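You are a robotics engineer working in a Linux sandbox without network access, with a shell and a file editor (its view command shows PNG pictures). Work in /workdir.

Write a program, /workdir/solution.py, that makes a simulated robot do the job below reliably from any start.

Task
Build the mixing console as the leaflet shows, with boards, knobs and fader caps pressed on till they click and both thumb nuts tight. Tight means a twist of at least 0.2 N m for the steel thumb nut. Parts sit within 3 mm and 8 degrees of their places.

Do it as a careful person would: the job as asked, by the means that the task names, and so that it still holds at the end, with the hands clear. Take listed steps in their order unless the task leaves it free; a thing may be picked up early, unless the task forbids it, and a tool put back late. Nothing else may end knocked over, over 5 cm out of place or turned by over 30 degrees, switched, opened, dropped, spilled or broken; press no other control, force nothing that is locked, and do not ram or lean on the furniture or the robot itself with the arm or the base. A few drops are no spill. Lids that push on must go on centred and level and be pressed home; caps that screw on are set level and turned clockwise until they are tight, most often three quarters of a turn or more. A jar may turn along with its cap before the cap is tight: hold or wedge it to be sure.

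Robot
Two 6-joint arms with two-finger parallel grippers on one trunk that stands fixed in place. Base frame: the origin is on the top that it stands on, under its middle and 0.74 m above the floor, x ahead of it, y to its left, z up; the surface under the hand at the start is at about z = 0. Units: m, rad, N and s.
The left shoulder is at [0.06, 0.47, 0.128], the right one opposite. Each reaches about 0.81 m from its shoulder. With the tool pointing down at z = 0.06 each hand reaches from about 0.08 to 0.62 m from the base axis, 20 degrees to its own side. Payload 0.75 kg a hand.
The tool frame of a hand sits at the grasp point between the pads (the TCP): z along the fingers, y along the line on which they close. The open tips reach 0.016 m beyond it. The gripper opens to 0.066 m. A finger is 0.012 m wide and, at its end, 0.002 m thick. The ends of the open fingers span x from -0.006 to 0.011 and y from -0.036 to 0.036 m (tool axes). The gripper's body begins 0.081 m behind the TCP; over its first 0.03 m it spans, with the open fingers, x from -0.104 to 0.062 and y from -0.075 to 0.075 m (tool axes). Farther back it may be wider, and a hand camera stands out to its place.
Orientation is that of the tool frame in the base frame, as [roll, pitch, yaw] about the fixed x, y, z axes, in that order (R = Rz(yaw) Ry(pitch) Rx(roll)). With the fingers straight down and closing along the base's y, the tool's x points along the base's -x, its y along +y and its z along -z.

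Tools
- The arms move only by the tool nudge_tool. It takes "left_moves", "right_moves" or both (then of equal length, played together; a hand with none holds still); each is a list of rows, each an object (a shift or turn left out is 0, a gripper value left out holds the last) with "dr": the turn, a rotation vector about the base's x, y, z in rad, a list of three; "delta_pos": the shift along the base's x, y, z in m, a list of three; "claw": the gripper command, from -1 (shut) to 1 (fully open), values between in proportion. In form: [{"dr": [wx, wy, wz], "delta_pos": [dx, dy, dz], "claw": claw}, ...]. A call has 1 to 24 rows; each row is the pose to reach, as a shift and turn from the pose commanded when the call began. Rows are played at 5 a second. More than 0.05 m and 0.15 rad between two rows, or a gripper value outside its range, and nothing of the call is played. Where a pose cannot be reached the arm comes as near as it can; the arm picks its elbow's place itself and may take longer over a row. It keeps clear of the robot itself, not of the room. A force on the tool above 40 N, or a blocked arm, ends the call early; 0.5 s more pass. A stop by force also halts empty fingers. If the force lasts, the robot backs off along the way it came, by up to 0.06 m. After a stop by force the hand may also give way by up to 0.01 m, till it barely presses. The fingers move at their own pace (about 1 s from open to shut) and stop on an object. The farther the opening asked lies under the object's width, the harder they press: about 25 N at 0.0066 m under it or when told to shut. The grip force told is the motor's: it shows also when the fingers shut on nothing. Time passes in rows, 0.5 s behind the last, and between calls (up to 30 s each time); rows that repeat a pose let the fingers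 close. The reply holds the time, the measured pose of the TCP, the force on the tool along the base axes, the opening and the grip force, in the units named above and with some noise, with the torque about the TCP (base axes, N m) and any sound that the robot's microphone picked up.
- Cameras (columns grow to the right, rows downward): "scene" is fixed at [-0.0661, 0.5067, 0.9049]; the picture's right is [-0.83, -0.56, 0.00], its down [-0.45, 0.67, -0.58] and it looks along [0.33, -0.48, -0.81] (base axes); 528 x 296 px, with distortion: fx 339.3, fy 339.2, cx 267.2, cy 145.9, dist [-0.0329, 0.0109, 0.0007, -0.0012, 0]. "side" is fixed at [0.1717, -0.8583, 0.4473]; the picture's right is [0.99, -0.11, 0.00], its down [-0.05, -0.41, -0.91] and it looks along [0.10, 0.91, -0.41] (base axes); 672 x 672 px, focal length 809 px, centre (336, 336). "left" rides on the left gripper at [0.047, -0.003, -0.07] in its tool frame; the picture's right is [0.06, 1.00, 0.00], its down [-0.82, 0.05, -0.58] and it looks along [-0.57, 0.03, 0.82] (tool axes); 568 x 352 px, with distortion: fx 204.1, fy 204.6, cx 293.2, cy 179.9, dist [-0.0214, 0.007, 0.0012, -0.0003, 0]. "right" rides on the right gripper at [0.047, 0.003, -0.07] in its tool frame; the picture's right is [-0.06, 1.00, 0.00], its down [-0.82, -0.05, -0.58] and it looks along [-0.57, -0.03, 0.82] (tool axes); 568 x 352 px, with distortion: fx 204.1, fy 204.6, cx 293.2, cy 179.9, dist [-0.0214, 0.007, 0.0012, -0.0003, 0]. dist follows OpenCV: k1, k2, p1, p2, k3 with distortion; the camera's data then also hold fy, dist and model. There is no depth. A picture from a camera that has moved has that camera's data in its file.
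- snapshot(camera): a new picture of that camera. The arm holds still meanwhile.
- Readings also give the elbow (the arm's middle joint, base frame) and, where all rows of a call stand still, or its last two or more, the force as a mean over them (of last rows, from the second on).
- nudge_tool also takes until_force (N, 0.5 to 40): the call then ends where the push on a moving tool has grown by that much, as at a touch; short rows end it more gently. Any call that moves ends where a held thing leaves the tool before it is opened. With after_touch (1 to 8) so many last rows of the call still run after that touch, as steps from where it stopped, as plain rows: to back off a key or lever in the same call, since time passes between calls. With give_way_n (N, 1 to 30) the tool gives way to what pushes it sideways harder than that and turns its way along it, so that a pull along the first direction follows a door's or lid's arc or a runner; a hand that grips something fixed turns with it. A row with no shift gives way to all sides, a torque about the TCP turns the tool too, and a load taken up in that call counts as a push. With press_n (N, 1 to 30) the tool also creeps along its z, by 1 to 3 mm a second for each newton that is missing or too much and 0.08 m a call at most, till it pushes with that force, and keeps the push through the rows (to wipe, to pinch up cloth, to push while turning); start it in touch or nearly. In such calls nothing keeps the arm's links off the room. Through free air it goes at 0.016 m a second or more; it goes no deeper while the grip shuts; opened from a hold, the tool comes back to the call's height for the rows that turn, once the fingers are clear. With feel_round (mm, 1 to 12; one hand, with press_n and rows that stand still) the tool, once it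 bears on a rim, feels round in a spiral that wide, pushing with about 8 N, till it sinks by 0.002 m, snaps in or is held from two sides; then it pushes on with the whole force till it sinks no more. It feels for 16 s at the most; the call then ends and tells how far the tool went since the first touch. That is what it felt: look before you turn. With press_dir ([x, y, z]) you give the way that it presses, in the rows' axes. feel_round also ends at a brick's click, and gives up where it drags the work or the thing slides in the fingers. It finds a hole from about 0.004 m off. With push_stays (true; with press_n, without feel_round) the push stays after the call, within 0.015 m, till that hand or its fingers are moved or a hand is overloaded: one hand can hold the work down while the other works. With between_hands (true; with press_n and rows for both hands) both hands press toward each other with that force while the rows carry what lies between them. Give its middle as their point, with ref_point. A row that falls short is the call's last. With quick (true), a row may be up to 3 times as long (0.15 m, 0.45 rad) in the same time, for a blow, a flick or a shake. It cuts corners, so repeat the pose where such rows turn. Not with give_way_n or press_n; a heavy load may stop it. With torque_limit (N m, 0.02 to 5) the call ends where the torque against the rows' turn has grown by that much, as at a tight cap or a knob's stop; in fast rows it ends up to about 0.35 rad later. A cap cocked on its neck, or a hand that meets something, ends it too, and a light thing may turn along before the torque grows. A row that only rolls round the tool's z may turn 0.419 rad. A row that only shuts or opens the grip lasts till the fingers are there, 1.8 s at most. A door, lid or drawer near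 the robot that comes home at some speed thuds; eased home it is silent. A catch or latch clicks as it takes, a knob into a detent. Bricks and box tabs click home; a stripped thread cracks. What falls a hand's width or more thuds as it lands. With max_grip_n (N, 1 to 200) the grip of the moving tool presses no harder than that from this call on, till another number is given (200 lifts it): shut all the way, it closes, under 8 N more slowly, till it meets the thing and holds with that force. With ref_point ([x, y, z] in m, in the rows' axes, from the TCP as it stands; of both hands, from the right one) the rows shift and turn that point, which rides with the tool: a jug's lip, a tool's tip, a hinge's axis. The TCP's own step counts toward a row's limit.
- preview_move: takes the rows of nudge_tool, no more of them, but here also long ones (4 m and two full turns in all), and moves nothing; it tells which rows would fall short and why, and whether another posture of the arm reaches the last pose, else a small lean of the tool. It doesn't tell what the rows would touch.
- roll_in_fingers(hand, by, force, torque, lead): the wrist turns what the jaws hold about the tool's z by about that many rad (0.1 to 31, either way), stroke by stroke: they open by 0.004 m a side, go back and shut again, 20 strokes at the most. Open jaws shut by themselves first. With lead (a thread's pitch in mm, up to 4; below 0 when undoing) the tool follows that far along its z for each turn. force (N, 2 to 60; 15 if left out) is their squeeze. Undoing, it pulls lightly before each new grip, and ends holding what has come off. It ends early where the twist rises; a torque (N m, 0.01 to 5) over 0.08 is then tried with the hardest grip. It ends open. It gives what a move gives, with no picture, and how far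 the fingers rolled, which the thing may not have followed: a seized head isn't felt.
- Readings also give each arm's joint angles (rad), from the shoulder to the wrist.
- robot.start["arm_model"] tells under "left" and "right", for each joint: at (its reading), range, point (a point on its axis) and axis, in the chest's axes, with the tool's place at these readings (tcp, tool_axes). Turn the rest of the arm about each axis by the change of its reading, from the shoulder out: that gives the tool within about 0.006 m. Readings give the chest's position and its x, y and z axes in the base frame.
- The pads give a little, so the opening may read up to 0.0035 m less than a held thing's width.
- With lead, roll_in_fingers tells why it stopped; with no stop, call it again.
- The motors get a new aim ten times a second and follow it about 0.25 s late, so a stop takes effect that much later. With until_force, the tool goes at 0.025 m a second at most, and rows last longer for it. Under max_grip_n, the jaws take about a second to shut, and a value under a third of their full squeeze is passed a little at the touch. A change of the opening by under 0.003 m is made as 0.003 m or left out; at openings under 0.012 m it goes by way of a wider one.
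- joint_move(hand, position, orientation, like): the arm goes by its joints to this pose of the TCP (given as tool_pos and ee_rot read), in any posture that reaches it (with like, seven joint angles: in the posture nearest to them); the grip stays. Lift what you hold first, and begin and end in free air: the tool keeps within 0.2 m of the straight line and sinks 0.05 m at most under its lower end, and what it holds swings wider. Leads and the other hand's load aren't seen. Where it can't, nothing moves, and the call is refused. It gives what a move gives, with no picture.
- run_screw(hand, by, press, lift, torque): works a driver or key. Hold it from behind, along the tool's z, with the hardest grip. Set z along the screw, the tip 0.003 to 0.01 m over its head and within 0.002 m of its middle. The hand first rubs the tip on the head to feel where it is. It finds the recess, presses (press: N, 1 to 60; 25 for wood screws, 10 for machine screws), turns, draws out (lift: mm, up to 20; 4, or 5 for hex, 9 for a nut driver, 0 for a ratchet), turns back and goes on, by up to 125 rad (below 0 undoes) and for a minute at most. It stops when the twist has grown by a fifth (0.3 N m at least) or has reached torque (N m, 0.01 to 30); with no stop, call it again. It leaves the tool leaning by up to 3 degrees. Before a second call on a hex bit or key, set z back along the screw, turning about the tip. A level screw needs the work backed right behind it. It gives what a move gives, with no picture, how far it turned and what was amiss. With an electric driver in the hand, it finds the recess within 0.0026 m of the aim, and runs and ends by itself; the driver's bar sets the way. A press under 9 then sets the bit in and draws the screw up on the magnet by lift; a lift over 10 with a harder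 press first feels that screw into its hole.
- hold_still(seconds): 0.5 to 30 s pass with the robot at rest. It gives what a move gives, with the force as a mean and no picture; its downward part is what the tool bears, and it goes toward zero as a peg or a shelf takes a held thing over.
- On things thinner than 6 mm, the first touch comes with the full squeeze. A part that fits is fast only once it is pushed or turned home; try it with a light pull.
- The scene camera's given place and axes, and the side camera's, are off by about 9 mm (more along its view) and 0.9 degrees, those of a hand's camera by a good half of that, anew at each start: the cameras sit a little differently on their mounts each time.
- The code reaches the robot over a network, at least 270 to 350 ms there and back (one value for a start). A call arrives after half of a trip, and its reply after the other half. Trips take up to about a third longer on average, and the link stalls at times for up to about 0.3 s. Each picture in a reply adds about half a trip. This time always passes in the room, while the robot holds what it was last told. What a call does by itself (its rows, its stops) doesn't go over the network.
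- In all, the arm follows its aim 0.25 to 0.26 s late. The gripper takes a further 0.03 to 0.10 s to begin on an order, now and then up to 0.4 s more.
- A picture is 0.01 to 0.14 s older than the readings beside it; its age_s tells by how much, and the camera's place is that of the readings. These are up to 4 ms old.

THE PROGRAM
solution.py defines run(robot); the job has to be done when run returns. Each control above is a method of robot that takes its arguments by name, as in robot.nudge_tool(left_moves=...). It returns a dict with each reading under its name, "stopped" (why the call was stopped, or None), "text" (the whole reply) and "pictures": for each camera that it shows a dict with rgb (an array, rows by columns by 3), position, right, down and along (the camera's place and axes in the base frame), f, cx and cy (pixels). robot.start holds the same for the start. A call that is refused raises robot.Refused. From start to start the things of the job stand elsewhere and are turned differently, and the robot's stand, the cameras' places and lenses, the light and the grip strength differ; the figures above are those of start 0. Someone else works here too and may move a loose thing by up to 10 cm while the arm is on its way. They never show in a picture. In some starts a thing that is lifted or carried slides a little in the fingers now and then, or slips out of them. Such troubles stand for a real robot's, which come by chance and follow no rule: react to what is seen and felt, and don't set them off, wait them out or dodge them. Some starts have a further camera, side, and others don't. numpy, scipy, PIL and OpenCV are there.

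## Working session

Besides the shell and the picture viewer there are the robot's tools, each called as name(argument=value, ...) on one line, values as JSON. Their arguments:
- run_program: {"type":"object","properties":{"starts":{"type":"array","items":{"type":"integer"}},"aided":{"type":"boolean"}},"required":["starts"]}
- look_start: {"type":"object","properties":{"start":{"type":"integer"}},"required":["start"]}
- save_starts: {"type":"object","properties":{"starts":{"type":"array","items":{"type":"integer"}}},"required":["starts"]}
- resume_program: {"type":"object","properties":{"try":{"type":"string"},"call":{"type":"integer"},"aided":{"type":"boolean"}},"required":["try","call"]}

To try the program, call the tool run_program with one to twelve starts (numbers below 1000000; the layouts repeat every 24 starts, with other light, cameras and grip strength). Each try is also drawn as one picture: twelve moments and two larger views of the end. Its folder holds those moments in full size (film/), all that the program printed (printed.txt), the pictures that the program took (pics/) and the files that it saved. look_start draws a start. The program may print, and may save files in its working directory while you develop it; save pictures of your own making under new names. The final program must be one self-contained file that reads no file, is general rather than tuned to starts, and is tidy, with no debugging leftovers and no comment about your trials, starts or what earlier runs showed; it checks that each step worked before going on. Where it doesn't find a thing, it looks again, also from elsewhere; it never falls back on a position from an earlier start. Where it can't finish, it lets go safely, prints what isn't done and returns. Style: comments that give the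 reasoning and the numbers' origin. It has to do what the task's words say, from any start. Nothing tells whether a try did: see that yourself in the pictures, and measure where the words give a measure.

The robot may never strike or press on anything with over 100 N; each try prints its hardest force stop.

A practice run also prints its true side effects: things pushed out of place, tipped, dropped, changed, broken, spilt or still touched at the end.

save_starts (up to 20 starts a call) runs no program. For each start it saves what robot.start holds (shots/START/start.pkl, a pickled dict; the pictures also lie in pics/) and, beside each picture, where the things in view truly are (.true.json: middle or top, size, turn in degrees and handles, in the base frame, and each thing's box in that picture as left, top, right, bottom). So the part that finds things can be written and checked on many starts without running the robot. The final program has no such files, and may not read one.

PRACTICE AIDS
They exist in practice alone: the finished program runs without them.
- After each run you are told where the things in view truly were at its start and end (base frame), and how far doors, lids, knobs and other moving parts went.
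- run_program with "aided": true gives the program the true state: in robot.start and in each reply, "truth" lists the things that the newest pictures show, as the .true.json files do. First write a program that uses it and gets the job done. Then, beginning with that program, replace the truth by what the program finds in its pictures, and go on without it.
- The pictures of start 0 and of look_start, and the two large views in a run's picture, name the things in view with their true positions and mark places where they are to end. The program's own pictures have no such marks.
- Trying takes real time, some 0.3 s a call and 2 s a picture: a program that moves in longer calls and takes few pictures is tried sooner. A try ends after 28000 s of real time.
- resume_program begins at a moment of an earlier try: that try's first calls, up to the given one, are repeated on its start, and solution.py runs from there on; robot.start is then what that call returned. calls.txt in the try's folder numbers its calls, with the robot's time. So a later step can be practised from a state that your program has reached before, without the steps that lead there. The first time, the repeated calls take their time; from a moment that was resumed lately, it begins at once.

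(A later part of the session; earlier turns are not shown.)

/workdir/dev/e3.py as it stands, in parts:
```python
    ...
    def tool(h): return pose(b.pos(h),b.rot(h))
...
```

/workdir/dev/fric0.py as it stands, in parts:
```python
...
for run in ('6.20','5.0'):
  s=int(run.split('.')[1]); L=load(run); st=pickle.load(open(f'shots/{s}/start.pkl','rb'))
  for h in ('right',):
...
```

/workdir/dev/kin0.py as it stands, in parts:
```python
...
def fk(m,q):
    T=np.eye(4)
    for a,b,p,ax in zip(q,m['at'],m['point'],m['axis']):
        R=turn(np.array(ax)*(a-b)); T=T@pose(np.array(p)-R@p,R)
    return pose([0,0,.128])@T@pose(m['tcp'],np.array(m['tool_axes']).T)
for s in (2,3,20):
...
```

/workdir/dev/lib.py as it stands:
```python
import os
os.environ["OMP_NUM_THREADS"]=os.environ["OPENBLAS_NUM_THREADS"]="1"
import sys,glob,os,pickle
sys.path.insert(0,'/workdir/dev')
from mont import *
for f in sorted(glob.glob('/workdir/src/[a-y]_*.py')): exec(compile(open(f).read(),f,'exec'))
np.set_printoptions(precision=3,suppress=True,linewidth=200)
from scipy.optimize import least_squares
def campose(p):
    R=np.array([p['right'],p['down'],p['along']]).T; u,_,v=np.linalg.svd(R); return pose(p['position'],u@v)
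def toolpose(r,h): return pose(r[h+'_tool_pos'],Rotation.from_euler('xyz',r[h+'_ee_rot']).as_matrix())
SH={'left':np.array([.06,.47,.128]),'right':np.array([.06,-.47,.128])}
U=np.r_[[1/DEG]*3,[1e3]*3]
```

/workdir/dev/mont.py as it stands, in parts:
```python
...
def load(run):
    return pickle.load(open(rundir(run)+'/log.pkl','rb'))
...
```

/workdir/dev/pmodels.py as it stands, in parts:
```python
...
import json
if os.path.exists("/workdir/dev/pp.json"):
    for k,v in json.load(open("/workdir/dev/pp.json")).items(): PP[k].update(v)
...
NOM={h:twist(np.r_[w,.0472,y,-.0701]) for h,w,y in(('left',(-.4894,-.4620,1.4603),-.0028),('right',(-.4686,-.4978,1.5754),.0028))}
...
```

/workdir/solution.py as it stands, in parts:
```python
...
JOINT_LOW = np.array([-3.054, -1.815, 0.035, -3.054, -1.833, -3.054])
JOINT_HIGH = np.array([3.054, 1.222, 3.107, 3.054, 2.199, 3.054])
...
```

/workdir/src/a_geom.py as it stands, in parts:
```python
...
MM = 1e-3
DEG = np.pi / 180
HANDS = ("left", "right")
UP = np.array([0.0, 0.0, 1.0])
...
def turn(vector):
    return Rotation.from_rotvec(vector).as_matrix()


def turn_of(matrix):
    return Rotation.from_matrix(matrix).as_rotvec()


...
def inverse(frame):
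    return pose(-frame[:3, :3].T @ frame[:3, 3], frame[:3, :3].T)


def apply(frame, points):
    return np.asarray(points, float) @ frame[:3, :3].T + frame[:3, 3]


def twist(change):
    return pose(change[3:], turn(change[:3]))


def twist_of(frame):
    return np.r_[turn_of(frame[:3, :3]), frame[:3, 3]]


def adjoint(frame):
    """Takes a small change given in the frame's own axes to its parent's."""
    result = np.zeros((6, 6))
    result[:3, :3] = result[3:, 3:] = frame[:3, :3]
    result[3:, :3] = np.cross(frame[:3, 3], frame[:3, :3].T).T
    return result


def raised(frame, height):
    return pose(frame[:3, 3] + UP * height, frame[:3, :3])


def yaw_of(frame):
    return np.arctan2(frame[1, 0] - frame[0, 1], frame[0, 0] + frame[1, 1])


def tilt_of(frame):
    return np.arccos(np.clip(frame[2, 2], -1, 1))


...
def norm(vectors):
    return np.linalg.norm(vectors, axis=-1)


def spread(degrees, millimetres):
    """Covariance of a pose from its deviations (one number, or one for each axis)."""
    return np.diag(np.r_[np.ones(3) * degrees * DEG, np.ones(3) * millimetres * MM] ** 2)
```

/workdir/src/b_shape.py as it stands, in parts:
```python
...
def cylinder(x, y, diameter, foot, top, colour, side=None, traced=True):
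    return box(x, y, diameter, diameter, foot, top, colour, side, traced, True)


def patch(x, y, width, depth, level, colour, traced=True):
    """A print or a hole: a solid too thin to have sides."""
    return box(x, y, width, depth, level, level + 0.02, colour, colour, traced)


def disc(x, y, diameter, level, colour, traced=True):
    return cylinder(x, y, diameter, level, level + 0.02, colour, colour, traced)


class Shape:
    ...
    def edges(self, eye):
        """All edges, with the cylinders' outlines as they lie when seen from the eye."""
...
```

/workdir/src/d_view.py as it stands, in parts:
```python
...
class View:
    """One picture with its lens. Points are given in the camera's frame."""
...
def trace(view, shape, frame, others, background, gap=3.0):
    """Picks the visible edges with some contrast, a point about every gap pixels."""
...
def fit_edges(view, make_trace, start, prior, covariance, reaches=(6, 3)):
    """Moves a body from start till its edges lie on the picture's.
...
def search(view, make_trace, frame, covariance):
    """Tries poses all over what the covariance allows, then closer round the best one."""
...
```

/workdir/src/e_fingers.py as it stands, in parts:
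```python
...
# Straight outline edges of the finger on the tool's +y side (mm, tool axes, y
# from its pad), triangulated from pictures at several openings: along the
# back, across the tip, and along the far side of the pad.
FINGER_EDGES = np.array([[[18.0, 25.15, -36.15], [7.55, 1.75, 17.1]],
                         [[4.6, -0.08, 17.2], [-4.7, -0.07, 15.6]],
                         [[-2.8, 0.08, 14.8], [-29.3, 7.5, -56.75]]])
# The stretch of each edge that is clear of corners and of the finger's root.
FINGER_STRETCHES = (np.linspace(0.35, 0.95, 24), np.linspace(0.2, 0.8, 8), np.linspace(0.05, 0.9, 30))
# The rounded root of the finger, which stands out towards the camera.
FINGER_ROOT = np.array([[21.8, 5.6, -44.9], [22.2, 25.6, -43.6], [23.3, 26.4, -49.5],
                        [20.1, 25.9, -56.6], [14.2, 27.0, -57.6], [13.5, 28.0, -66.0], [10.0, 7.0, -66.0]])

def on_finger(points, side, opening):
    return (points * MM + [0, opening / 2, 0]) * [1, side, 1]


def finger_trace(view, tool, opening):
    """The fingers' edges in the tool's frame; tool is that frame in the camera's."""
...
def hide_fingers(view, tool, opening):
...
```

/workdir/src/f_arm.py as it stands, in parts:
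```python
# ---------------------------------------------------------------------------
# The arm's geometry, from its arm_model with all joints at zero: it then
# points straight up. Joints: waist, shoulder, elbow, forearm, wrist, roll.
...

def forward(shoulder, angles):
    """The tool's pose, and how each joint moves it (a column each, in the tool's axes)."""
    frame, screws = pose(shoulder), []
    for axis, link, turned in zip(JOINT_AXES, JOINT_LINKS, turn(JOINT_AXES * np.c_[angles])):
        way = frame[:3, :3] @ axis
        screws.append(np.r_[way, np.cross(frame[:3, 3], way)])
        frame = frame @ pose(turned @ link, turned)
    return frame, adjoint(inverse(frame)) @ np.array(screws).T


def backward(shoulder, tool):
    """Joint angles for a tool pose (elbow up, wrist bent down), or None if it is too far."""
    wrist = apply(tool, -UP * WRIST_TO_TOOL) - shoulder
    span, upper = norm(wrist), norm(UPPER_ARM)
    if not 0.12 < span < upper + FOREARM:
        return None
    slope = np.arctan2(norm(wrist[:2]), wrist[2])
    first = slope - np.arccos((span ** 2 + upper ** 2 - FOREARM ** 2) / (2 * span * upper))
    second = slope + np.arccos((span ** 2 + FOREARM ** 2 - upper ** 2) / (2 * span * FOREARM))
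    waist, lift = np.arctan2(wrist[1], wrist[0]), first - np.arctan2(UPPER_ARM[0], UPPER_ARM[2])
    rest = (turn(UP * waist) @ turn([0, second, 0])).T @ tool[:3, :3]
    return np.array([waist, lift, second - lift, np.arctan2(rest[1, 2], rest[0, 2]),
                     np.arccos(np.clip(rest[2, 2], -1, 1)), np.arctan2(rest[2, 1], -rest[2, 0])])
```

```bash
cd /workdir && cat > src/c_parts.py <<'EOF'


# ---------------------------------------------------------------------------
# The kit, measured from close pictures (mm). Each part has its origin under
# its middle, x to the right and y towards the back of the finished console.
# ---------------------------------------------------------------------------

COLOURS = {"red": (195, 55, 50), "yellow": (225, 185, 45), "green": (45, 135, 65), "blue": (50, 90, 185)}
LANES = dict(zip(COLOURS, (-60, -20, 20, 60)))  # the leaflet's order, from the left
STUDS = ((100, -58), (-100, 58))
HANDLES = ((103, 28), (-103, -28))
BLACK, WHITE, STEEL, SLATE = (35, 35, 35), (235, 235, 230), (190, 190, 190), (75, 75, 82)
FLOOR, BOARD_LEVEL, PLATE_LEVEL = 3, 9, 25  # the heights in the case at which parts rest
PIN_TOP, LEVER_TOP, SHAFT_TOP, STUD_TOP = 18, 30, 32, 48
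BOARD_Y, METER_Y = -18, 58  # in the case
LEVER_Y, SHAFT_Y = -22, 32  # on a board


def case_shape():
    solids = [box(0, 0, 244, 163, 0, FLOOR, SLATE, traced=False)]
    for name, x in LANES.items():
        solids += [patch(x, BOARD_Y, 26.3, 72.3, 3.3, COLOURS[name]), box(x, -1, 19.7, 5.9, 3.3, 8.5, (55, 55, 55))]
        for y in (BOARD_Y - 48, BOARD_Y + 48):
            solids += [cylinder(x + side, y, 8, FLOOR, BOARD_LEVEL, (200, 160, 65), (60, 45, 20)) for side in (11, -11)]
            solids.append(cylinder(x - 11, y, 4, BOARD_LEVEL, PIN_TOP, (90, 80, 70), (70, 55, 40), False))
    frame = dict(foot=FLOOR, top=8.7, colour=(55, 55, 55), side=(20, 20, 20))
    for side, stud in zip((1, -1), STUDS):
        solids += [box(side * 126.9, 0, 11.4, 167.2, 0, 27.2, (120, 85, 70), (50, 35, 25)),
                   box(0, side * 81, 242, 2.9, 0, PLATE_LEVEL, SLATE),
                   cylinder(*stud, 6, PLATE_LEVEL, STUD_TOP - 1, STEEL, (150, 145, 135), False),
                   cylinder(*stud, 13, FLOOR, PLATE_LEVEL, (170, 165, 155), (55, 55, 52)),
                   box(side * 26.1, METER_Y, 2.9, 37, **frame)]
        solids += [box(side * 15, METER_Y + y, 21, 2.9, **frame) for y in (17, -17)]
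    solids.append(cylinder(-99, -50, 33, FLOOR, 19, (175, 100, 50), (70, 35, 15), False))
    solids += [cylinder(99, y, 13.6, FLOOR, 21.6, (55, 60, 115), (20, 20, 50)) for y in (35, 56)]
    return Shape(solids)


def plate_shape():
    hole = (75, 90, 82)
    solids = [box(0, 0, 240.2, 165.2, 0, 2, (215, 210, 190)), patch(0, METER_Y, 41.9, 23.9, 2, hole)]
    for name, x in LANES.items():
        solids += [patch(x, -31, 5, 53.8, 2, hole), disc(x, BOARD_Y + SHAFT_Y, 8.8, 2, hole),
                   patch(x, -71, 23.9, 7.9, 2, COLOURS[name])]
    for stud, (x, y) in zip(STUDS, HANDLES):
        # The polished handles mirror what is round them, so their edges aren't used.
        solids += [disc(*stud, 7, 2, hole), box(x, y, 10.5, 64, 16.5, 27, STEEL, (140, 138, 128), False)]
        solids += [box(x, y + end, 8, 8, 2, 16.5, STEEL, (140, 138, 128), False) for end in (27, -27)]
    return Shape(solids)


def board_shape(colour):
    return Shape([box(0, 0, 34, 108, 0, 1.6, colour),
                  disc(-11, 48, 4.8, 1.6, (95, 115, 100)), disc(-11, -48, 4.8, 1.6, (95, 115, 100)),
                  box(0, -13, 12, 58, 1.6, 12.6, (215, 215, 215), 0.6 * np.array(colour) + 20),
                  patch(0, -13, 2, 50, 12.6, BLACK),
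                  box(0, LEVER_Y, 1.7, 8, 12.6, LEVER_TOP - 0.7, STEEL, (110, 108, 90)),
                  box(0, SHAFT_Y, 13.7, 13.7, 1.6, 12.4, (45, 80, 65)),
                  cylinder(0, SHAFT_Y, 6, 12.4, SHAFT_TOP, STEEL, (150, 150, 145), False),
                  box(4, 46, 9.8, 5.8, 1.6, 3.6, (50, 50, 50))])


def meter_shape():
    return Shape([box(0, 0, 48, 29.8, 0, 21.1, (50, 48, 48)), patch(0, 2.3, 42.9, 20.2, 21.1, (240, 230, 185)),
                  patch(11, 5, 8, 3, 21.12, COLOURS["red"], False)])


def cap_shape(colour):
    return Shape([box(0, 0, 13.8, 21.9, 0, 12.5, colour, 0.62 * np.array(colour) - 12),
                  patch(0, 0, 12.3, 1.8, 12.5, WHITE)])


def knob_shape():
    return Shape([cylinder(0, 0, 18, 0, 14.8, BLACK, (28, 28, 28)), cylinder(0, 0, 16.4, 14.8, 17, BLACK, BLACK),
                  disc(0, 0, 12.8, 17, (175, 175, 175))])


def nut_shape():
    # The knurled rim mirrors the mat; only the top has clean edges.
    return Shape([cylinder(0, 0, 24.2, 4, 14, STEEL, (100, 110, 100), False),
                  cylinder(0, 0, 16, 0, 4, STEEL, (50, 60, 50), False),
                  disc(0, 0, 24.2, 14, (185, 182, 180)), disc(0, 0, 6.2, 14.02, BLACK)])
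EOF
cat > src/g_belief.py <<'EOF'


# ---------------------------------------------------------------------------
# What is known of all poses: one Kalman filter over a tree of frames. The
# arms' own errors are in it too, so each picture of a part corrects both.
# ---------------------------------------------------------------------------

class Belief:
    def __init__(self):
        self.nodes, self.covariance = [], np.zeros((0, 0))

    def add(self, node):
        self.nodes.append(node)
        self.covariance = np.pad(self.covariance, (0, 6))
        return slice(len(self.covariance) - 6, len(self.covariance))

    def relate(self, node, viewer):
        """A node's pose in another's frame (None: the room's), and its slopes by all unknowns."""
        frame, slopes = node.locate()
        if viewer is not None:
            origin, own = viewer.locate()
            frame = inverse(origin) @ frame
            slopes = slopes - adjoint(inverse(frame)) @ own
        return frame, slopes

    def expect(self, node, viewer):
        frame, slopes = self.relate(node, viewer)
        return frame, slopes @ self.covariance @ slopes.T

    def learn(self, node, viewer, fit):
        """Takes in a fitted pose. The second round mends what the first got wrong by being linear."""
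        total = np.zeros(len(self.covariance))
        for _ in range(2):
            frame, slopes = self.relate(node, viewer)
            cross = self.covariance @ slopes.T
            doubt = slopes @ cross + spread(0.08, 0.12)  # about how exact the shapes are
            gain = cross @ np.linalg.inv(np.eye(6) + fit.information @ doubt)
            miss = twist_of(inverse(fit.frame) @ frame) - slopes @ total
            change = gain @ (fit.pull - fit.information @ miss) - total
            for other in self.nodes:
                other.correct(change[other.slot])
            total += change
        self.covariance -= gain @ fit.information @ cross.T
        self.covariance = (self.covariance + self.covariance.T) / 2


class Node:
    """A frame with an uncertain pose in its parent's frame (None: the room's)."""

    def __init__(self, belief, frame, covariance, parent=None):
        self.belief, self.slot = belief, belief.add(self)
        self.reset(frame, covariance, parent)

    def reset(self, frame, covariance, parent=None):
        self.frame, self.parent = frame, parent
        self.belief.covariance[self.slot] = self.belief.covariance[:, self.slot] = 0
        self.loosen(covariance)

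    def loosen(self, covariance):
        self.belief.covariance[self.slot, self.slot] += covariance

    def hang_on(self, parent):
        """Changes the parent, but neither the pose in the room nor what is known of it."""
        self.frame, slopes = self.belief.relate(self, parent)
        self.parent, covariance = parent, self.belief.covariance
        covariance[self.slot] = slopes @ covariance
        covariance[:, self.slot] = covariance @ slopes.T

    def correct(self, change):
        self.frame = self.frame @ twist(change)

    def own_slopes(self):
        return np.eye(6)

    def locate(self):
        if self.parent is None:
            origin, slopes = np.eye(4), np.zeros((6, len(self.belief.covariance)))
        else:
            origin, slopes = self.parent.locate()
            slopes = adjoint(inverse(self.frame)) @ slopes
        slopes[:, self.slot] += self.own_slopes()
        return origin @ self.frame, slopes

    @property
    def pose(self):
        return self.frame if self.parent is None else self.parent.pose @ self.frame


class Joints(Node):
    """From shoulder to tool. Its unknowns are the errors of the six joint readings."""

    def __init__(self, belief, parent):
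        # The tool is 2 to 6 degrees off its reading, and most of that is in the wrist.
        super().__init__(belief, np.eye(4), np.diag(np.array([1.1, 0.8, 0.8, 2.5, 1.8, 3.2]) * DEG) ** 2, parent)
        self.errors = np.array([0, 0.5, 0, 0, 0, 0]) * DEG  # the shoulder gives under the arm's weight
        self.turn_to(np.zeros(6))

    def turn_to(self, readings):
        self.readings = readings
        self.frame, self.screws = forward(readings + self.errors)

    def correct(self, change):
        self.errors = self.errors + change
        self.turn_to(self.readings)

    def own_slopes(self):
        return self.screws


class Flex(Node):
    """What the joint errors leave unexplained. It holds only near where it was seen."""

    SIZE = spread([0.25, 0.25, 0.25], 0.55)

    def __init__(self, belief, parent):
        super().__init__(belief, np.eye(4), self.SIZE, parent)

    def fade(self, way):
        kept = np.exp(-(way + MM) / 0.1)
        self.frame = twist(kept * twist_of(self.frame))
        self.belief.covariance[self.slot] *= kept
        self.belief.covariance[:, self.slot] *= kept
        self.loosen((1 - kept ** 2) * self.SIZE)
EOF
python3 - <<'EOF'
import re
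p='/workdir/src/f_arm.py'; s=open(p).read()
s=s.replace('def forward(shoulder, angles):\n    """The tool\'s pose, and','def forward(angles):\n    """The tool\'s pose from the shoulder, and').replace('frame, screws = pose(shoulder), []','frame, screws = np.eye(4), []')
s=s.replace('def backward(shoulder, tool):','def backward(tool):').replace(' - shoulder\n','\n')
open(p,'w').write(s)
import sys; sys.path.insert(0,'/workdir/dev')
from pmodels import *
T=twist(np.array([0,-.26,0,.8,0,.1])/U)
print(np.round(apply(T,FINGER_EDGES*MM)/MM,2).tolist()); print(np.round(apply(T,FINGER_ROOT*MM)/MM,1).tolist())
for s in (0,1,2,3,20,23):
    st=pickle.load(open(f'shots/{s}/start.pkl','rb'))
    for h in HANDS:
        W=campose(st['pictures'][h])@inverse(NOM[h]); T=toolpose(st,h); m=st['arm_model'][h]
        print(s,h,(W[:3,3]-T[:3,3])*1e3,turn_of(W[:3,:3]@T[:3,:3].T)*1e3,turn_of(W[:3,:3]@np.array(m['tool_axes']))*1e3,(np.array(m['tcp'])+[0,0,.128]-T[:3,3])*1e3, m['point'][1])
EOF
```

```text
[[[18.96, 25.15, -35.97], [8.27, 1.75, 17.23]], [[5.32, -0.08, 17.32], [-3.97, -0.07, 15.68]], [[-2.07, 0.08, 14.89], [-28.24, 7.5, -56.78]]]
[[22.8, 5.6, -44.7], [23.2, 25.6, -43.4], [24.3, 26.4, -49.3], [21.2, 25.9, -56.4], [15.3, 27.0, -57.4], [14.6, 28.0, -65.8], [11.1, 7.0, -65.9]]
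0 left [ 0.252 -0.392 -0.601] [-1.708 -1.981  0.435] [-0.81  -1.892  0.547] [ 0.   0.3 -0.1] [0.06, 0.47, 0.0]
0 right [ 1.511 -0.38   0.499] [-2.268 -1.996  0.306] [-1.262 -1.698  0.373] [ 0.1  0.  -0. ] [0.06, -0.47, 0.0]
1 left [-0.389  0.234 -0.499] [-1.37  -0.023 -0.672] [-1.176  0.724  0.351] [0.1 0.1 0. ] [0.06, 0.47, 0.0]
1 right [-1.439 -0.82   0.429] [-1.598  1.306  1.759] [-1.693  0.702  0.385] [-0.2 -0.1  0. ] [0.06, -0.47, 0.0]
2 left [-0.969 -0.169 -0.591] [ 0.273  1.925 -1.323] [-0.129  1.208 -1.694] [-0.3  0.2  0. ] [0.06, 0.47, 0.0]
2 right [-0.873 -1.243  0.114] [-0.266 -0.033 -0.06 ] [-0.965  1.062 -1.671] [0.  0.1 0.1] [0.06, -0.47, 0.0]
3 left [-0.287 -0.59  -0.694] [ 0.256 -0.013  0.524] [-0.046  0.079  0.496] [0.1 0.1 0. ] [0.06, 0.47, 0.0]
3 right [ 0.311 -1.451  0.284] [-0.691  0.003  1.662] [-0.686 -0.098  0.483] [ 0.1  0.1 -0.2] [0.06, -0.47, 0.0]
20 left [-0.17   0.45  -0.707] [ 0.677  0.618 -0.122] [ 0.674  0.661 -0.621] [0.1 0.1 0. ] [0.06, 0.47, 0.0]
20 right [-1.343  0.243  0.515] [ 1.139  1.357 -0.424] [ 0.143  0.953 -0.314] [0.1 0.1 0.2] [0.06, -0.47, 0.0]
23 left [-0.144  0.588 -0.222] [-2.542 -0.077  1.06 ] [-1.447 -0.181  0.55 ] [0.  0.1 0.1] [0.06, 0.47, 0.0]
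23 right [-0.818  0.491 -0.012] [-1.559 -0.031  0.979] [-1.921 -0.036  0.281] [-0.1  0.1 -0.1] [0.06, -0.47, 0.0]
```

```bash
cd /workdir && python3 - <<'EOF'
import sys; sys.path.insert(0,'/workdir/dev')
from pmodels import *
for s in (2,3,7,20):
  P=load(f'6.{s}')['pics']; st=pickle.load(open(f'shots/{s}/start.pkl','rb'))
  for h in HANDS:
    Q=[q for q in P if q['cam']==h]; A=[];b=[]
    for q in Q:
        W=campose(q)@inverse(NOM[h]); T=toolpose(q['read'],h)
        A.append(np.c_[np.eye(3),np.cross(np.eye(3),T[:3,3]).T,T[:3,:3]]); b.append(W[:3,3]-T[:3,3])
    A=np.concatenate(A); b=np.concatenate(b); x=np.linalg.lstsq(A,b,rcond=None)[0]
    w=np.array([turn_of((campose(q)@inverse(NOM[h])@inverse(toolpose(q['read'],h)))[:3,:3]) for q in Q])
    m=st['arm_model'][h]; G=campose(st['pictures'][h])@inverse(NOM[h])@inverse(pose(st[h+'_tool_pos'],np.array(m['tool_axes']).T))
    e=np.array([(inverse(G)@campose(q)@inverse(NOM[h]))[:3,3]-q['read'][h+'_tool_pos'] for q in Q])
    print(s,h,(x*1e3).round(2),((b-A@x).reshape(-1,3).std(0)*1e3).round(2),(w.mean(0)*1e3).round(2),'G',(twist_of(G)*1e3).round(2),(e.mean(0)*1e3).round(2),(e.std(0)*1e3).round(2))
EOF
```

```text
2 left [-0.47 -0.15 -0.45  0.33  0.06 -0.09  0.07 -0.04  0.13] [0.13 0.16 0.17] [-0.66  1.18 -1.33] G [-0.13  1.21 -1.69 -1.26  0.29 -0.24] [ 0.32 -0.07  0.04] [0.27 0.2  0.21]
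2 right [-0.54 -1.24  0.2  -0.08  0.44  0.23  0.03 -0.08 -0.05] [0.18 0.14 0.17] [-0.84  1.18 -1.14] G [-0.96  1.06 -1.67 -0.69 -0.87  0.23] [0.36 0.01 0.09] [0.36 0.2  0.21]
3 left [-0.3  -0.49 -0.79  0.16  0.25  0.07  0.06  0.07 -0.21] [0.16 0.17 0.15] [-0.35  0.01  0.86] G [-0.05  0.08  0.5  -0.3  -0.73 -0.67] [0.06 0.16 0.07] [0.19 0.17 0.15]
3 right [ 0.43 -1.55  0.28 -0.17  0.31  0.18  0.04  0.03 -0.09] [0.15 0.12 0.14] [-0.12 -0.05  0.82] G [-0.69 -0.1   0.48  0.17 -1.8   0.01] [0.21 0.11 0.14] [0.16 0.13 0.17]
7 left [ 0.4   0.18 -0.36 -0.    0.42 -0.51  0.08  0.01  0.07] [0.14 0.17 0.17] [-0.08 -1.03  0.07] G [ 0.47 -1.02  0.24  0.65 -0.01 -0.7 ] [-0.04  0.06 -0.19] [0.16 0.18 0.22]
7 right [ 0.58  1.19  0.17 -0.01  0.6   0.02  0.08 -0.01 -0.29] [0.22 0.19 0.19] [-0.28 -0.79  0.26] G [-0.26 -1.13  0.55  0.93  1.36  0.02] [-0.34 -0.39 -0.16] [0.27 0.21 0.28]
20 left [-0.27  0.36 -1.07  0.05 -0.33  0.31  0.02  0.01 -0.3 ] [0.18 0.17 0.16] [0.45 0.78 0.12] G [ 0.67  0.66 -0.62 -0.35  0.81 -0.5 ] [-0.2  -0.12 -0.12] [0.21 0.17 0.2 ]
20 right [-1.69  0.26  0.72 -0.04  0.95  0.2   0.03 -0.04  0.1 ] [0.17 0.14 0.16] [0.59 0.86 0.01] G [ 0.14  0.95 -0.31 -1.58  0.38  0.82] [-0.02  0.02 -0.16] [0.18 0.15 0.17]
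```

```bash
cd /workdir && python3 - <<'EOF'
p='/workdir/src/e_fingers.py'; s=open(p).read()
a=s.index('FINGER_EDGES = '); b=s.index('# The stretch')
s=s[:a]+'''FINGER_EDGES = np.array([[[18.96, 25.15, -35.97], [8.27, 1.75, 17.23]],
                         [[5.32, -0.08, 17.32], [-3.97, -0.07, 15.68]],
                         [[-2.07, 0.08, 14.89], [-28.24, 7.5, -56.78]]])
'''+s[b:]
a=s.index('FINGER_ROOT = '); b=s.index('\n\ndef on_finger')
s=s[:a]+'''FINGER_ROOT = np.array([[22.8, 5.6, -44.7], [23.2, 25.6, -43.4], [24.3, 26.4, -49.3],
                        [21.2, 25.9, -56.4], [15.3, 27.0, -57.4], [14.6, 28.0, -65.8], [11.1, 7.0, -65.9]])
'''+s[b:]
open(p,'w').write(s)
EOF
cat > src/h_motion.py <<'EOF'


# ---------------------------------------------------------------------------
# Moving an arm. Goals are true poses; they are turned into the readings that
# they should give, and the rows ask for the difference from the last reading.
# ---------------------------------------------------------------------------

# The hand cameras' nominal mounts, from the robot's description.
MOUNTS = {"left": twist(np.array([-0.4894, -0.4620, 1.4603, 0.0472, -0.0028, -0.0701])),
          "right": twist(np.array([-0.4686, -0.4978, 1.5754, 0.0472, 0.0028, -0.0701]))}
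DOWN = np.diag([-1.0, 1.0, -1.0])  # fingers down, camera on the robot's side
FULL_OPENING, TIP = 0.066, 0.0165  # the tips reach this far beyond the TCP
# Friction: a joint follows only once its aim is this far (rad) to either side.
SLACK = np.array([3, 16, 7.5, 4.5, 4, 3]) * 1e-3


class Setback(Exception):
    """A step didn't work, and has to be begun again."""


class Link:
    """Makes the robot's calls, and hands each reply to both arms."""

    def __init__(self, robot):
        self.robot, self.arms = robot, []

    def call(self, name, **arguments):
        try:
            reply = getattr(self.robot, name)(**arguments)
        except self.robot.Refused as refusal:
            raise Setback(f"{name} was refused: {refusal}")
        if "time_s" in reply:
            for arm in self.arms:
                arm.take_reply(reply)
        return reply


class Arm:
    def __init__(self, link, belief, hand):
        self.link, self.hand, start = link, hand, link.robot.start
        self.shoulder = np.add(start["arm_model"][hand]["point"][1], start["chest position"])
        self.base = Node(belief, pose(self.shoulder + 2 * MM * UP), spread([0.35, 0.35, 0.05], [4, 4, 1.5]))
        self.joints = Joints(belief, self.base)
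        self.tool = Flex(belief, self.joints)
        self.camera = Node(belief, MOUNTS[hand], spread(0.4, [3, 3, 7]), self.tool)
        self.slack = np.zeros(6)  # where each joint's aim lies within SLACK
        self.picture_offsets = []
        link.arms.append(self)
        self.take_reply(start)

    # Readings

    def take_reply(self, reply):
        axes = Rotation.from_euler("xyz", reply[f"{self.hand}_ee_rot"]).as_matrix()
        self.take_reading(pose(reply[f"{self.hand}_tool_pos"] - self.shoulder, axes))
        self.opening = reply[f"{self.hand}_opening"]
        self.force = np.array(reply[f"{self.hand}_force"])

    def take_reading(self, reading):
        """Finds the joint angles for a read pose, which is finer than the angles as read."""
        before, self.reading, angles = self.joints.frame, reading, backward(reading)
        if angles is not None:
            self.joints.turn_to(angles)
        moved = twist_of(inverse(before) @ self.joints.frame)
        if norm(moved) > 0.003:
            self.tool.fade(norm(moved[3:]) + 0.1 * norm(moved[:3]))

    def take_picture(self, picture):
        """The arm creeps between calls, so its pose is read anew from the camera's place.

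        That place differs from the arm's own readings by a small steady offset.
        """
        axes = Rotation.from_matrix(np.array([picture["right"], picture["down"], picture["along"]]).T)
        read = pose(picture["position"] - self.shoulder, axes.as_matrix()) @ inverse(MOUNTS[self.hand])
        self.picture_offsets.append(step_between(read, self.reading))
        self.take_reading(stepped(read, np.median(self.picture_offsets, axis=0)))
        self.tool.fade(0)
        return View(picture)

    # Reach

    def angles_for(self, goal):
        """The joint readings at which the tool truly is at goal, or None."""
        angles = backward(inverse(self.base.frame) @ goal @ inverse(self.tool.frame))
        return None if angles is None else angles - self.joints.errors

    def margin(self, goal):
        """How far (rad) the joints stay from their ends and from a straight elbow or wrist."""
        angles = self.angles_for(goal)
        if angles is None:
            return -1.0
        return min((angles - JOINT_LOW).min(), (JOINT_HIGH - angles).min(), angles[2] - 0.45, angles[4] - 0.3)

    # Moves

    def play(self, readings, opening=None, **options):
        """One call, with a row for each of the poses that the tool is to read."""
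        before, rows = self.joints.readings, []
        for reading in readings:
            step = step_between(self.reading, reading)
            rows.append({"dr": step[:3].tolist(), "delta_pos": step[3:].tolist()})
        if opening is not None:
            rows[0]["claw"] = float(np.clip(2 * opening / FULL_OPENING - 1, -1, 1))
        reply = self.link.call("nudge_tool", **{f"{self.hand}_moves": rows}, **options)
        aim, moved = backward(readings[-1]), self.joints.readings - before
        if aim is None or reply["stopped"]:
            self.slack = np.zeros(6)
        else:
            slack = np.clip(self.slack + aim - self.joints.readings, -SLACK, SLACK)
            sliding = np.minimum(np.abs(moved) / 0.008, 1) ** 2
            self.slack = slack + sliding * (0.8 * np.sign(moved) * SLACK - slack)
        return reply

    def rows_to(self, goal, pace, boost=0.0):
        """Readings along a straight way to goal; boost takes up that share of the slack."""
        start, end = self.joints.readings, self.angles_for(goal)
        if end is None:
            raise Setback(f"a pose is out of the {self.hand} arm's reach")
        end = end + boost * (np.clip((end - start) / 0.003, -1, 1) * SLACK - self.slack)
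        shift = forward(end)[0][:3, 3] - self.reading[:3, 3]
        count = max(1, int(np.ceil(norm(shift) / pace)))
        while True:
            # Turning as the joints would keeps the wrist's roll within its range.
            rows = [pose(self.reading[:3, 3] + share * shift, forward(start + share * (end - start))[0][:3, :3])
                    for share in np.linspace(0, 1, count + 1)]
            widest = max(norm(step_between(a, b)[:3]) for a, b in zip(rows, rows[1:]))
            if widest < 0.14:
                return rows[1:]
            count = int(np.ceil(count * widest / 0.135))

    def move(self, goal, pace=0.03, rest=1, boost=0.0, opening=None):
        """Goes straight to goal at pace metres a row, then rests for some rows."""
        for _ in range(8):
            rows = self.rows_to(goal, pace, boost)
            last = len(rows) <= 20  # less than half a turn fits into one call
            reply = self.play(rows + rows[-1:] * rest if last else rows[:20], opening)
            if reply["stopped"]:
                raise Setback(f"the {self.hand} arm stopped: {reply['stopped']}")
            if last:
                return reply
        raise Setback(f"the {self.hand} arm doesn't get on")

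    def settle(self, goal, sideways=0.6 * MM, upright=2 * MM, angle=1.0 * DEG, tries=8):
        """Corrects the tool's pose till it is that near to goal."""
        for _ in range(tries):
            miss = step_between(self.tool.pose, goal)
            if norm(miss[3:5]) < sideways and abs(miss[5]) < upright and norm(miss[:3]) < angle:
                return True
            self.move(goal, pace=0.01, boost=0.7)
            note("  settle", miss * U, "->", step_between(self.tool.pose, goal) * U)  #DEV
        return False

    def set_opening(self, opening, **options):
        return self.play([self.reading] * 2, opening, **options)
EOF
python3 - <<'EOF'
p='/workdir/src/a_geom.py'; s=open(p).read()
s=s.replace('''def raised(''','''def step_between(start, end):
    """The turn and shift, along the room's axes, that take one pose to another."""
    return np.r_[turn_of(end[:3, :3] @ start[:3, :3].T), end[:3, 3] - start[:3, 3]]


def stepped(frame, step):
    return pose(frame[:3, 3] + step[3:], turn(step[:3]) @ frame[:3, :3])


def raised(''')
open(p,'w').write(s)
EOF
cat > src/i_sight.py <<'EOF'


# ---------------------------------------------------------------------------
# Keeping track of the parts.
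# ---------------------------------------------------------------------------

MAT = (115, 140, 122)


class Part(Node):
    def __init__(self, belief, kind, shape, colour=None):
        super().__init__(belief, np.eye(4), np.zeros((6, 6)))
        self.kind, self.shape, self.colour = kind, shape, colour
        self.name = f"{colour} {kind}" if colour else kind
        self.found = False


class Sight:
    def __init__(self, link, belief):
        self.link, self.belief = link, belief
        self.parts = [Part(belief, "case", case_shape()), Part(belief, "plate", plate_shape()),
                      Part(belief, "meter", meter_shape())]
        for name, colour in COLOURS.items():
            self.parts += [Part(belief, "board", board_shape(colour), name),
                           Part(belief, "cap", cap_shape(colour), name), Part(belief, "knob", knob_shape())]
        self.parts += [Part(belief, "nut", nut_shape()) for _ in STUDS]

    def check_mount(self, arm, view):
        """Finds how the camera sits on the hand from where it sees the fingers."""
        frame, covariance = self.belief.expect(arm.tool, arm.camera)

        def make_trace(tool):
            return finger_trace(view, tool, arm.opening)

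        start = search(view, make_trace, frame, covariance)
        fit = fit_edges(view, make_trace, start, frame, covariance + spread(0.1, 0.3), (12, 6, 3))
        note("mount", arm.hand, fit.share, fit.count)  #DEV
        if fit.share > 0.6:
            self.belief.learn(arm.tool, arm.camera, fit)
        return fit.share > 0.6

    def snap(self, arm):
        return arm.take_picture(self.link.call("snapshot", camera=arm.hand)["pictures"][arm.hand])

    def look(self, arm, parts):
        view = self.snap(arm)
        hide_fingers(view, inverse(arm.camera.frame), arm.opening)
        fits = [self.track(arm, view, part) for part in parts]
        show(view, fits, parts)  #DEV
        return fits

    def neighbours(self, arm, part, frame):
        """The other parts that may hide a part or lie behind it, in the camera's frame."""
        camera, middle, result = inverse(arm.camera.pose), apply(frame, part.shape.centre), []
        for other in self.parts:
            if other.found and other is not part:
                seen = camera @ other.pose
                centre = apply(seen, other.shape.centre)
                apart = norm(centre / norm(centre) - middle / norm(middle))
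                if apart < 1.2 * (other.shape.radius / norm(centre) + part.shape.radius / norm(middle)):
                    result.append((other.shape, seen))
        return result

    def track(self, arm, view, part):
        frame, covariance = self.belief.expect(part, arm.camera)
        others = self.neighbours(arm, part, frame)

        def make_trace(guess):
            return trace(view, part.shape, guess, others, MAT)

        start = search(view, make_trace, frame, covariance)
        fit = fit_edges(view, make_trace, start, frame, 2 * covariance + spread(0.3, 0.5), (6, 3))
        fit.moved = twist_of(inverse(frame) @ fit.frame)  #DEV
        if fit.share > 0.6 and fit.count >= 12:
            self.belief.learn(part, arm.camera, fit)
        return fit
EOF
cat > dev/dbg.py <<'EOF'


# ---- development helpers ----
import os, pickle, time, traceback, io, sys, json
np.set_printoptions(precision=1, suppress=True, linewidth=220)
cv2.setNumThreads(1)
U = np.r_[[1 / DEG] * 3, [1e3] * 3]
class DBG: n = 0; truth = None; t = 0; log = []
def note(*a):
    print(f"[{DBG.n} {DBG.t:.0f}s]", *[round(float(x), 2) if isinstance(x, (float, np.floating)) else x for x in a], flush=True)
def show(view, fits, parts, sc=2):
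    im = cv2.resize(view.rgb, None, fx=sc, fy=sc, interpolation=cv2.INTER_CUBIC)
    for f in fits:
        if not hasattr(f, 'dev'): continue
        px, ac = f.dev['edges'].locate(view, f.frame)
        for p, m in zip(px, f.dev['matched']): cv2.circle(im, tuple(int(v) for v in np.rint(((p + .5) * sc - .5) * 8)), 7, (0, 255, 255) if m else (255, 0, 255), -1, cv2.LINE_AA, 3)
    os.makedirs('ov', exist_ok=True); cv2.imwrite(f'ov/{DBG.n}.jpg', im[..., ::-1])
    note('  look', *[f"{p.name} {f.share:.2f}/{f.count} {f.moved * U};" for f, p in zip(fits, parts) if f.count])
class Spy:
    def __init__(s, robot): s.r = robot; s.start = robot.start; s.Refused = robot.Refused; DBG.truth = robot.start.get('truth')
    def __getattr__(s, name):
        def f(**k):
            r = getattr(s.r, name)(**k); DBG.n += 1; DBG.t = r.get('time_s', DBG.t)
            if r.get('truth'): DBG.truth = r['truth']
            with open('log.pk', 'ab') as o: pickle.dump((DBG.n, name, k, r), o)
            return r
        return f
def kind_of(n):
    for k, v in (('case', 'case'), ('face', 'plate'), ('board', 'board'), ('meter', 'meter'), ('cap', 'cap'), ('knob', 'knob'), ('nut', 'nut')):
        if k in n: return v, (n.split()[0] if v in ('board', 'cap') else None)
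def true_pose(t):
    T = pose([t['centre'][0], t['centre'][1], t['foot_top_z'][0]], yaw=t['yaw'] * DEG)
    return T @ pose([0, -.0015, 0]) if 'case' in t['name'] else T
def check(part, tag=''):
    if not DBG.truth: return
    c = apply(part.pose, part.shape.centre + ([0, .0015, 0] if part.kind == 'case' else 0))
    T = [t for t in DBG.truth if kind_of(t['name']) == (part.kind, part.colour)]
    if not T: return
    t = min(T, key=lambda t: norm(t['centre'] - c))
    note('  CHECK', tag, part.name, 'est', c * 1e3, 'true-est', (t['centre'] - c) * 1e3, 'yaw', yaw_of(part.pose) / DEG, t['yaw'], 'tilt', tilt_of(part.pose) / DEG, t['tilt'], t['foot_top_z'])
def said(r):
    keys = ('time_s', 'left_', 'right_', 'chest', 'left joints', 'right joints')
    note('  SAID', r['stopped'], '|', ' / '.join(l for l in r['text'].split('\n') if l and not l.startswith(keys))[:600], {k: v for k, v in r.items() if not k.startswith(keys) and k not in ('text', 'pictures', 'truth', 'stopped')})
EOF
cat > dev/e4.py <<'EOF'
class X: pass
def setup(robot):
    robot=Spy(robot); X.link=Link(robot); X.belief=Belief(); X.arms={h:Arm(X.link,X.belief,h) for h in HANDS}; X.sight=S=Sight(X.link,X.belief)
    for t in robot.start['truth']:
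        p=[p for p in S.parts if (p.kind,p.colour)==kind_of(t['name']) and not p.found][0]; p.found=True
        p.reset(true_pose(t),spread([.05,.05,1],[1,1,.1]))
    for h,a in X.arms.items():
        S.check_mount(a,a.take_picture(robot.start['pictures'][h]))
    X.case=part('case'); X.plate=part('plate')
    park(X.arms['left'])
    for h,sg in (('right',-1),('left',1)):
        a=X.arms[h]
        for yaw,op in ((0,.04),(-sg*1.2,.066)):
            a.move(pose(X.case.pose[:3,3]+[0,sg*.07,.15],turn(UP*yaw)@DOWN),opening=op,rest=3)
            v=S.snap(a); S.check_mount(a,v); hide_fingers(v,inverse(a.camera.frame),a.opening); show(v,[S.track(a,v,X.case)],[X.case])
        park(a)
def part(name,i=0): return [p for p in X.sight.parts if p.name==name][i]
def park(a): a.move(pose([.25,np.sign(a.shoulder[1])*.33,.2],DOWN))
def grip(x,y,tip,yaw,lean=0): return pose(np.array([x,y,tip])*MM,turn(UP*yaw*DEG)@DOWN@turn([0,lean*DEG,0]))@pose(-UP*TIP)
def near(p,r=.12): return [o for o in X.sight.parts if o.found and o is not p and o.parent is None and norm(o.pose[:2,3]-p.pose[:2,3])<r+o.shape.radius and o.kind in('board','case','plate')]
def high(T,z=.13): return raised(T,z-T[2,3])
def pick(a,p,g,width,lift=.04):
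    S=X.sight; note('PICK',p.name,a.hand,a.margin(p.pose@g))
    a.move(high(p.pose@g,.11),opening=.066); S.look(a,near(p)+[p])
    a.move(raised(p.pose@g,.04),boost=.7); S.look(a,near(p)+[p])
    a.move(raised(p.pose@g,.012),boost=.7,pace=.01,opening=min(.066,width+.016))
    a.settle(p.pose@g,.001,.0015); S.look(a,[p]); check(p,'before')
    r=a.set_opening(0); said(r); note('opening',a.opening*1e3,r[a.hand+'_finger_force'])
    p.hang_on(a.tool); A=adjoint(inverse(p.frame)@pose(UP*TIP)); p.loosen(A@spread([2,3,2],[1,1,.7])@A.T)
    S.look(a,[p]); check(p,'shut'); note('inhand',twist_of(p.frame@g)*U)
    a.move(raised(a.tool.pose,lift),pace=.01,boost=.7); p.loosen(A@spread([6,4,1] if p.kind=='plate' else [1,3,1],[.5,.3,.5])@A.T)
    S.look(a,[p]); check(p,'lifted'); note('inhand',twist_of(p.frame@g)*U,a.force,a.opening*1e3)
def carry(a,p,seat,h,refs):
    S=X.sight; goal=lambda z:raised(seat(),z)@inverse(p.frame); A=adjoint(inverse(p.frame)@pose(UP*TIP))
    note('CARRY',a.margin(goal(0)),a.margin(high(goal(0),.11)))
    a.move(high(a.tool.pose,.12)); a.move(high(goal(0),.11)); p.loosen(A@spread([.5,1,.5],[.3,.2,.3])@A.T); S.look(a,refs+[p]); check(p,'over')
    a.move(goal(h+.012),boost=.7,pace=.01); S.look(a,refs+[p])
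    a.settle(goal(h)); S.look(a,refs+[p]); a.settle(goal(h),.0005,.0025,.6*DEG); state(a,p,seat,'hover'); return goal
def state(a,p,seat,tag):
    note(tag,'part-seat',twist_of(inverse(seat())@p.pose)*U,'F',a.force,'op',a.opening*1e3); check(p,tag)
def let_go(a,p,seat,refs,parent):
    p.hang_on(parent); said(a.set_opening(min(.066,a.opening+.014))); state(a,p,seat,'open'); p.loosen(spread(2,1.5))
    a.move(raised(a.tool.pose,.04),boost=.7,pace=.01); a.set_opening(.066); X.sight.look(a,refs+[p]); state(a,p,seat,'after'); a.move(high(a.tool.pose,.11))
def insert(a,p,seat,h,refs,mode,press):
    goal=carry(a,p,seat,h,refs)
    if mode=='steps':
        for z in np.r_[np.arange(h-.004,0,-.004),0,-.002]:
            said(a.move(goal(z),boost=.7)); state(a,p,seat,'step')
    elif mode=='touch':
        said(a.play(a.rows_to(goal(-.004),.003),until_force=6)); state(a,p,seat,'touch')
    elif mode=='feel':
        said(a.play([a.reading]*10,press_n=max(press,8),feel_round=4)); state(a,p,seat,'feel')
    elif mode=='press':
        said(a.play([a.reading]*10,press_n=4)); state(a,p,seat,'light')
    X.sight.look(a,refs+[p]); state(a,p,seat,'seen')
    if press:
        said(a.play([a.reading]*12,press_n=press)); state(a,p,seat,'pressed'); X.sight.look(a,refs+[p]); state(a,p,seat,'seen')
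def do_board(c,mode):
    R=X.arms['right']; p=part(c+' board'); seat=lambda:X.case.pose@pose(np.array([LANES[c],BOARD_Y,BOARD_LEVEL])*MM)
    pick(R,p,grip(0,2,4.5,90),.012); insert(R,p,seat,.014,[X.case],mode,25); let_go(R,p,seat,[X.case],X.case); return p
def do_cap(c,mode):
    R=X.arms['right']; b=part(c+' board'); p=part(c+' cap'); seat=lambda:b.pose@pose(np.array([0,LEVER_Y,20])*MM)
    pick(R,p,grip(0,0,4,90),.014); insert(R,p,seat,.015,[X.case,b],mode,20); let_go(R,p,seat,[X.case,b],b)
def run(robot):
    s=int(os.getcwd().split('start')[-1]); setup(robot); R=X.arms['right']; L=X.arms['left']
    def tr(f,*a):
        try: f(*a)
        except Setback as e:
            note('SETBACK',e)
            for a in X.arms.values():
                a.set_opening(.05); a.move(high(a.tool.pose,.11))
                for p in X.sight.parts:
                    if p.parent is a.tool: p.hang_on(None); p.found=False
    def meter(mode):
        p=part('meter'); seat=lambda:X.case.pose@pose(np.array([0,METER_Y,FLOOR])*MM)
        pick(R,p,grip(0,0,10,90,20),.048); insert(R,p,seat,.011,[X.case],mode,0); let_go(R,p,seat,[X.case],X.case)
    def plate(side,tip):
        p=X.plate; seat=lambda:X.case.pose@pose(UP*.025)
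        pick(L,p,grip(side*103,side*18,tip,90),.010,.07); insert(L,p,seat,.03,[X.case],'steps',0); let_go(L,p,seat,[X.case],X.case); park(L)
    def nut(mode):
        p=part('nut',1); seat=lambda:pose(apply(X.case.pose,np.array([100,-58,27])*MM),yaw=yaw_of(X.case.pose)); refs=[X.case]+([X.plate] if X.plate.parent else [])
        p.frame=pose(p.frame[:3,3],yaw=yaw_of(X.case.pose))
        pick(R,p,grip(0,0,5,90),.026); insert(R,p,seat,.026,refs,mode,0)
        for i in range(2):
            said(X.link.call('roll_in_fingers',hand='right',by=20,lead=1,torque=.3)); check(p); note(R.tool.pose[:3,3]*1e3,R.joints.readings,R.opening)
        let_go(R,p,seat,refs,X.case)
    if s==2: tr(meter,'steps'); tr(do_board,'blue','steps'); tr(do_board,'green','feel'); tr(do_cap,'blue','steps'); tr(do_cap,'green','feel')
    if s==3: tr(do_board,'blue','touch'); tr(do_board,'green','press'); tr(do_cap,'blue','touch'); tr(do_cap,'green','press')
    if s==20: tr(plate,-1,18); tr(nut,'steps')
    if s==0: tr(plate,-1,7); tr(nut,'feel')
EOF
cat src/[a-y]_*.py dev/dbg.py dev/e4.py > solution.py; python3 -c "
exec(open('solution.py').read())
g=pose([.3,0,0],yaw=-np.pi/2)@grip(0,0,10,90,20); print(np.round(g,3).tolist())"
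```

```text
[[-0.94, 0.0, -0.342, 0.306], [0.0, 1.0, 0.0, 0.0], [0.342, 0.0, -0.94, 0.026], [0.0, 0.0, 0.0, 1.0]]
```

```bash
cd /workdir && sed -i 's/grip(0,0,10,90,20)/grip(0,0,10,90,-20)/' dev/e4.py && cat src/[a-y]_*.py dev/dbg.py dev/e4.py > solution.py
```

```text
(no output)
```

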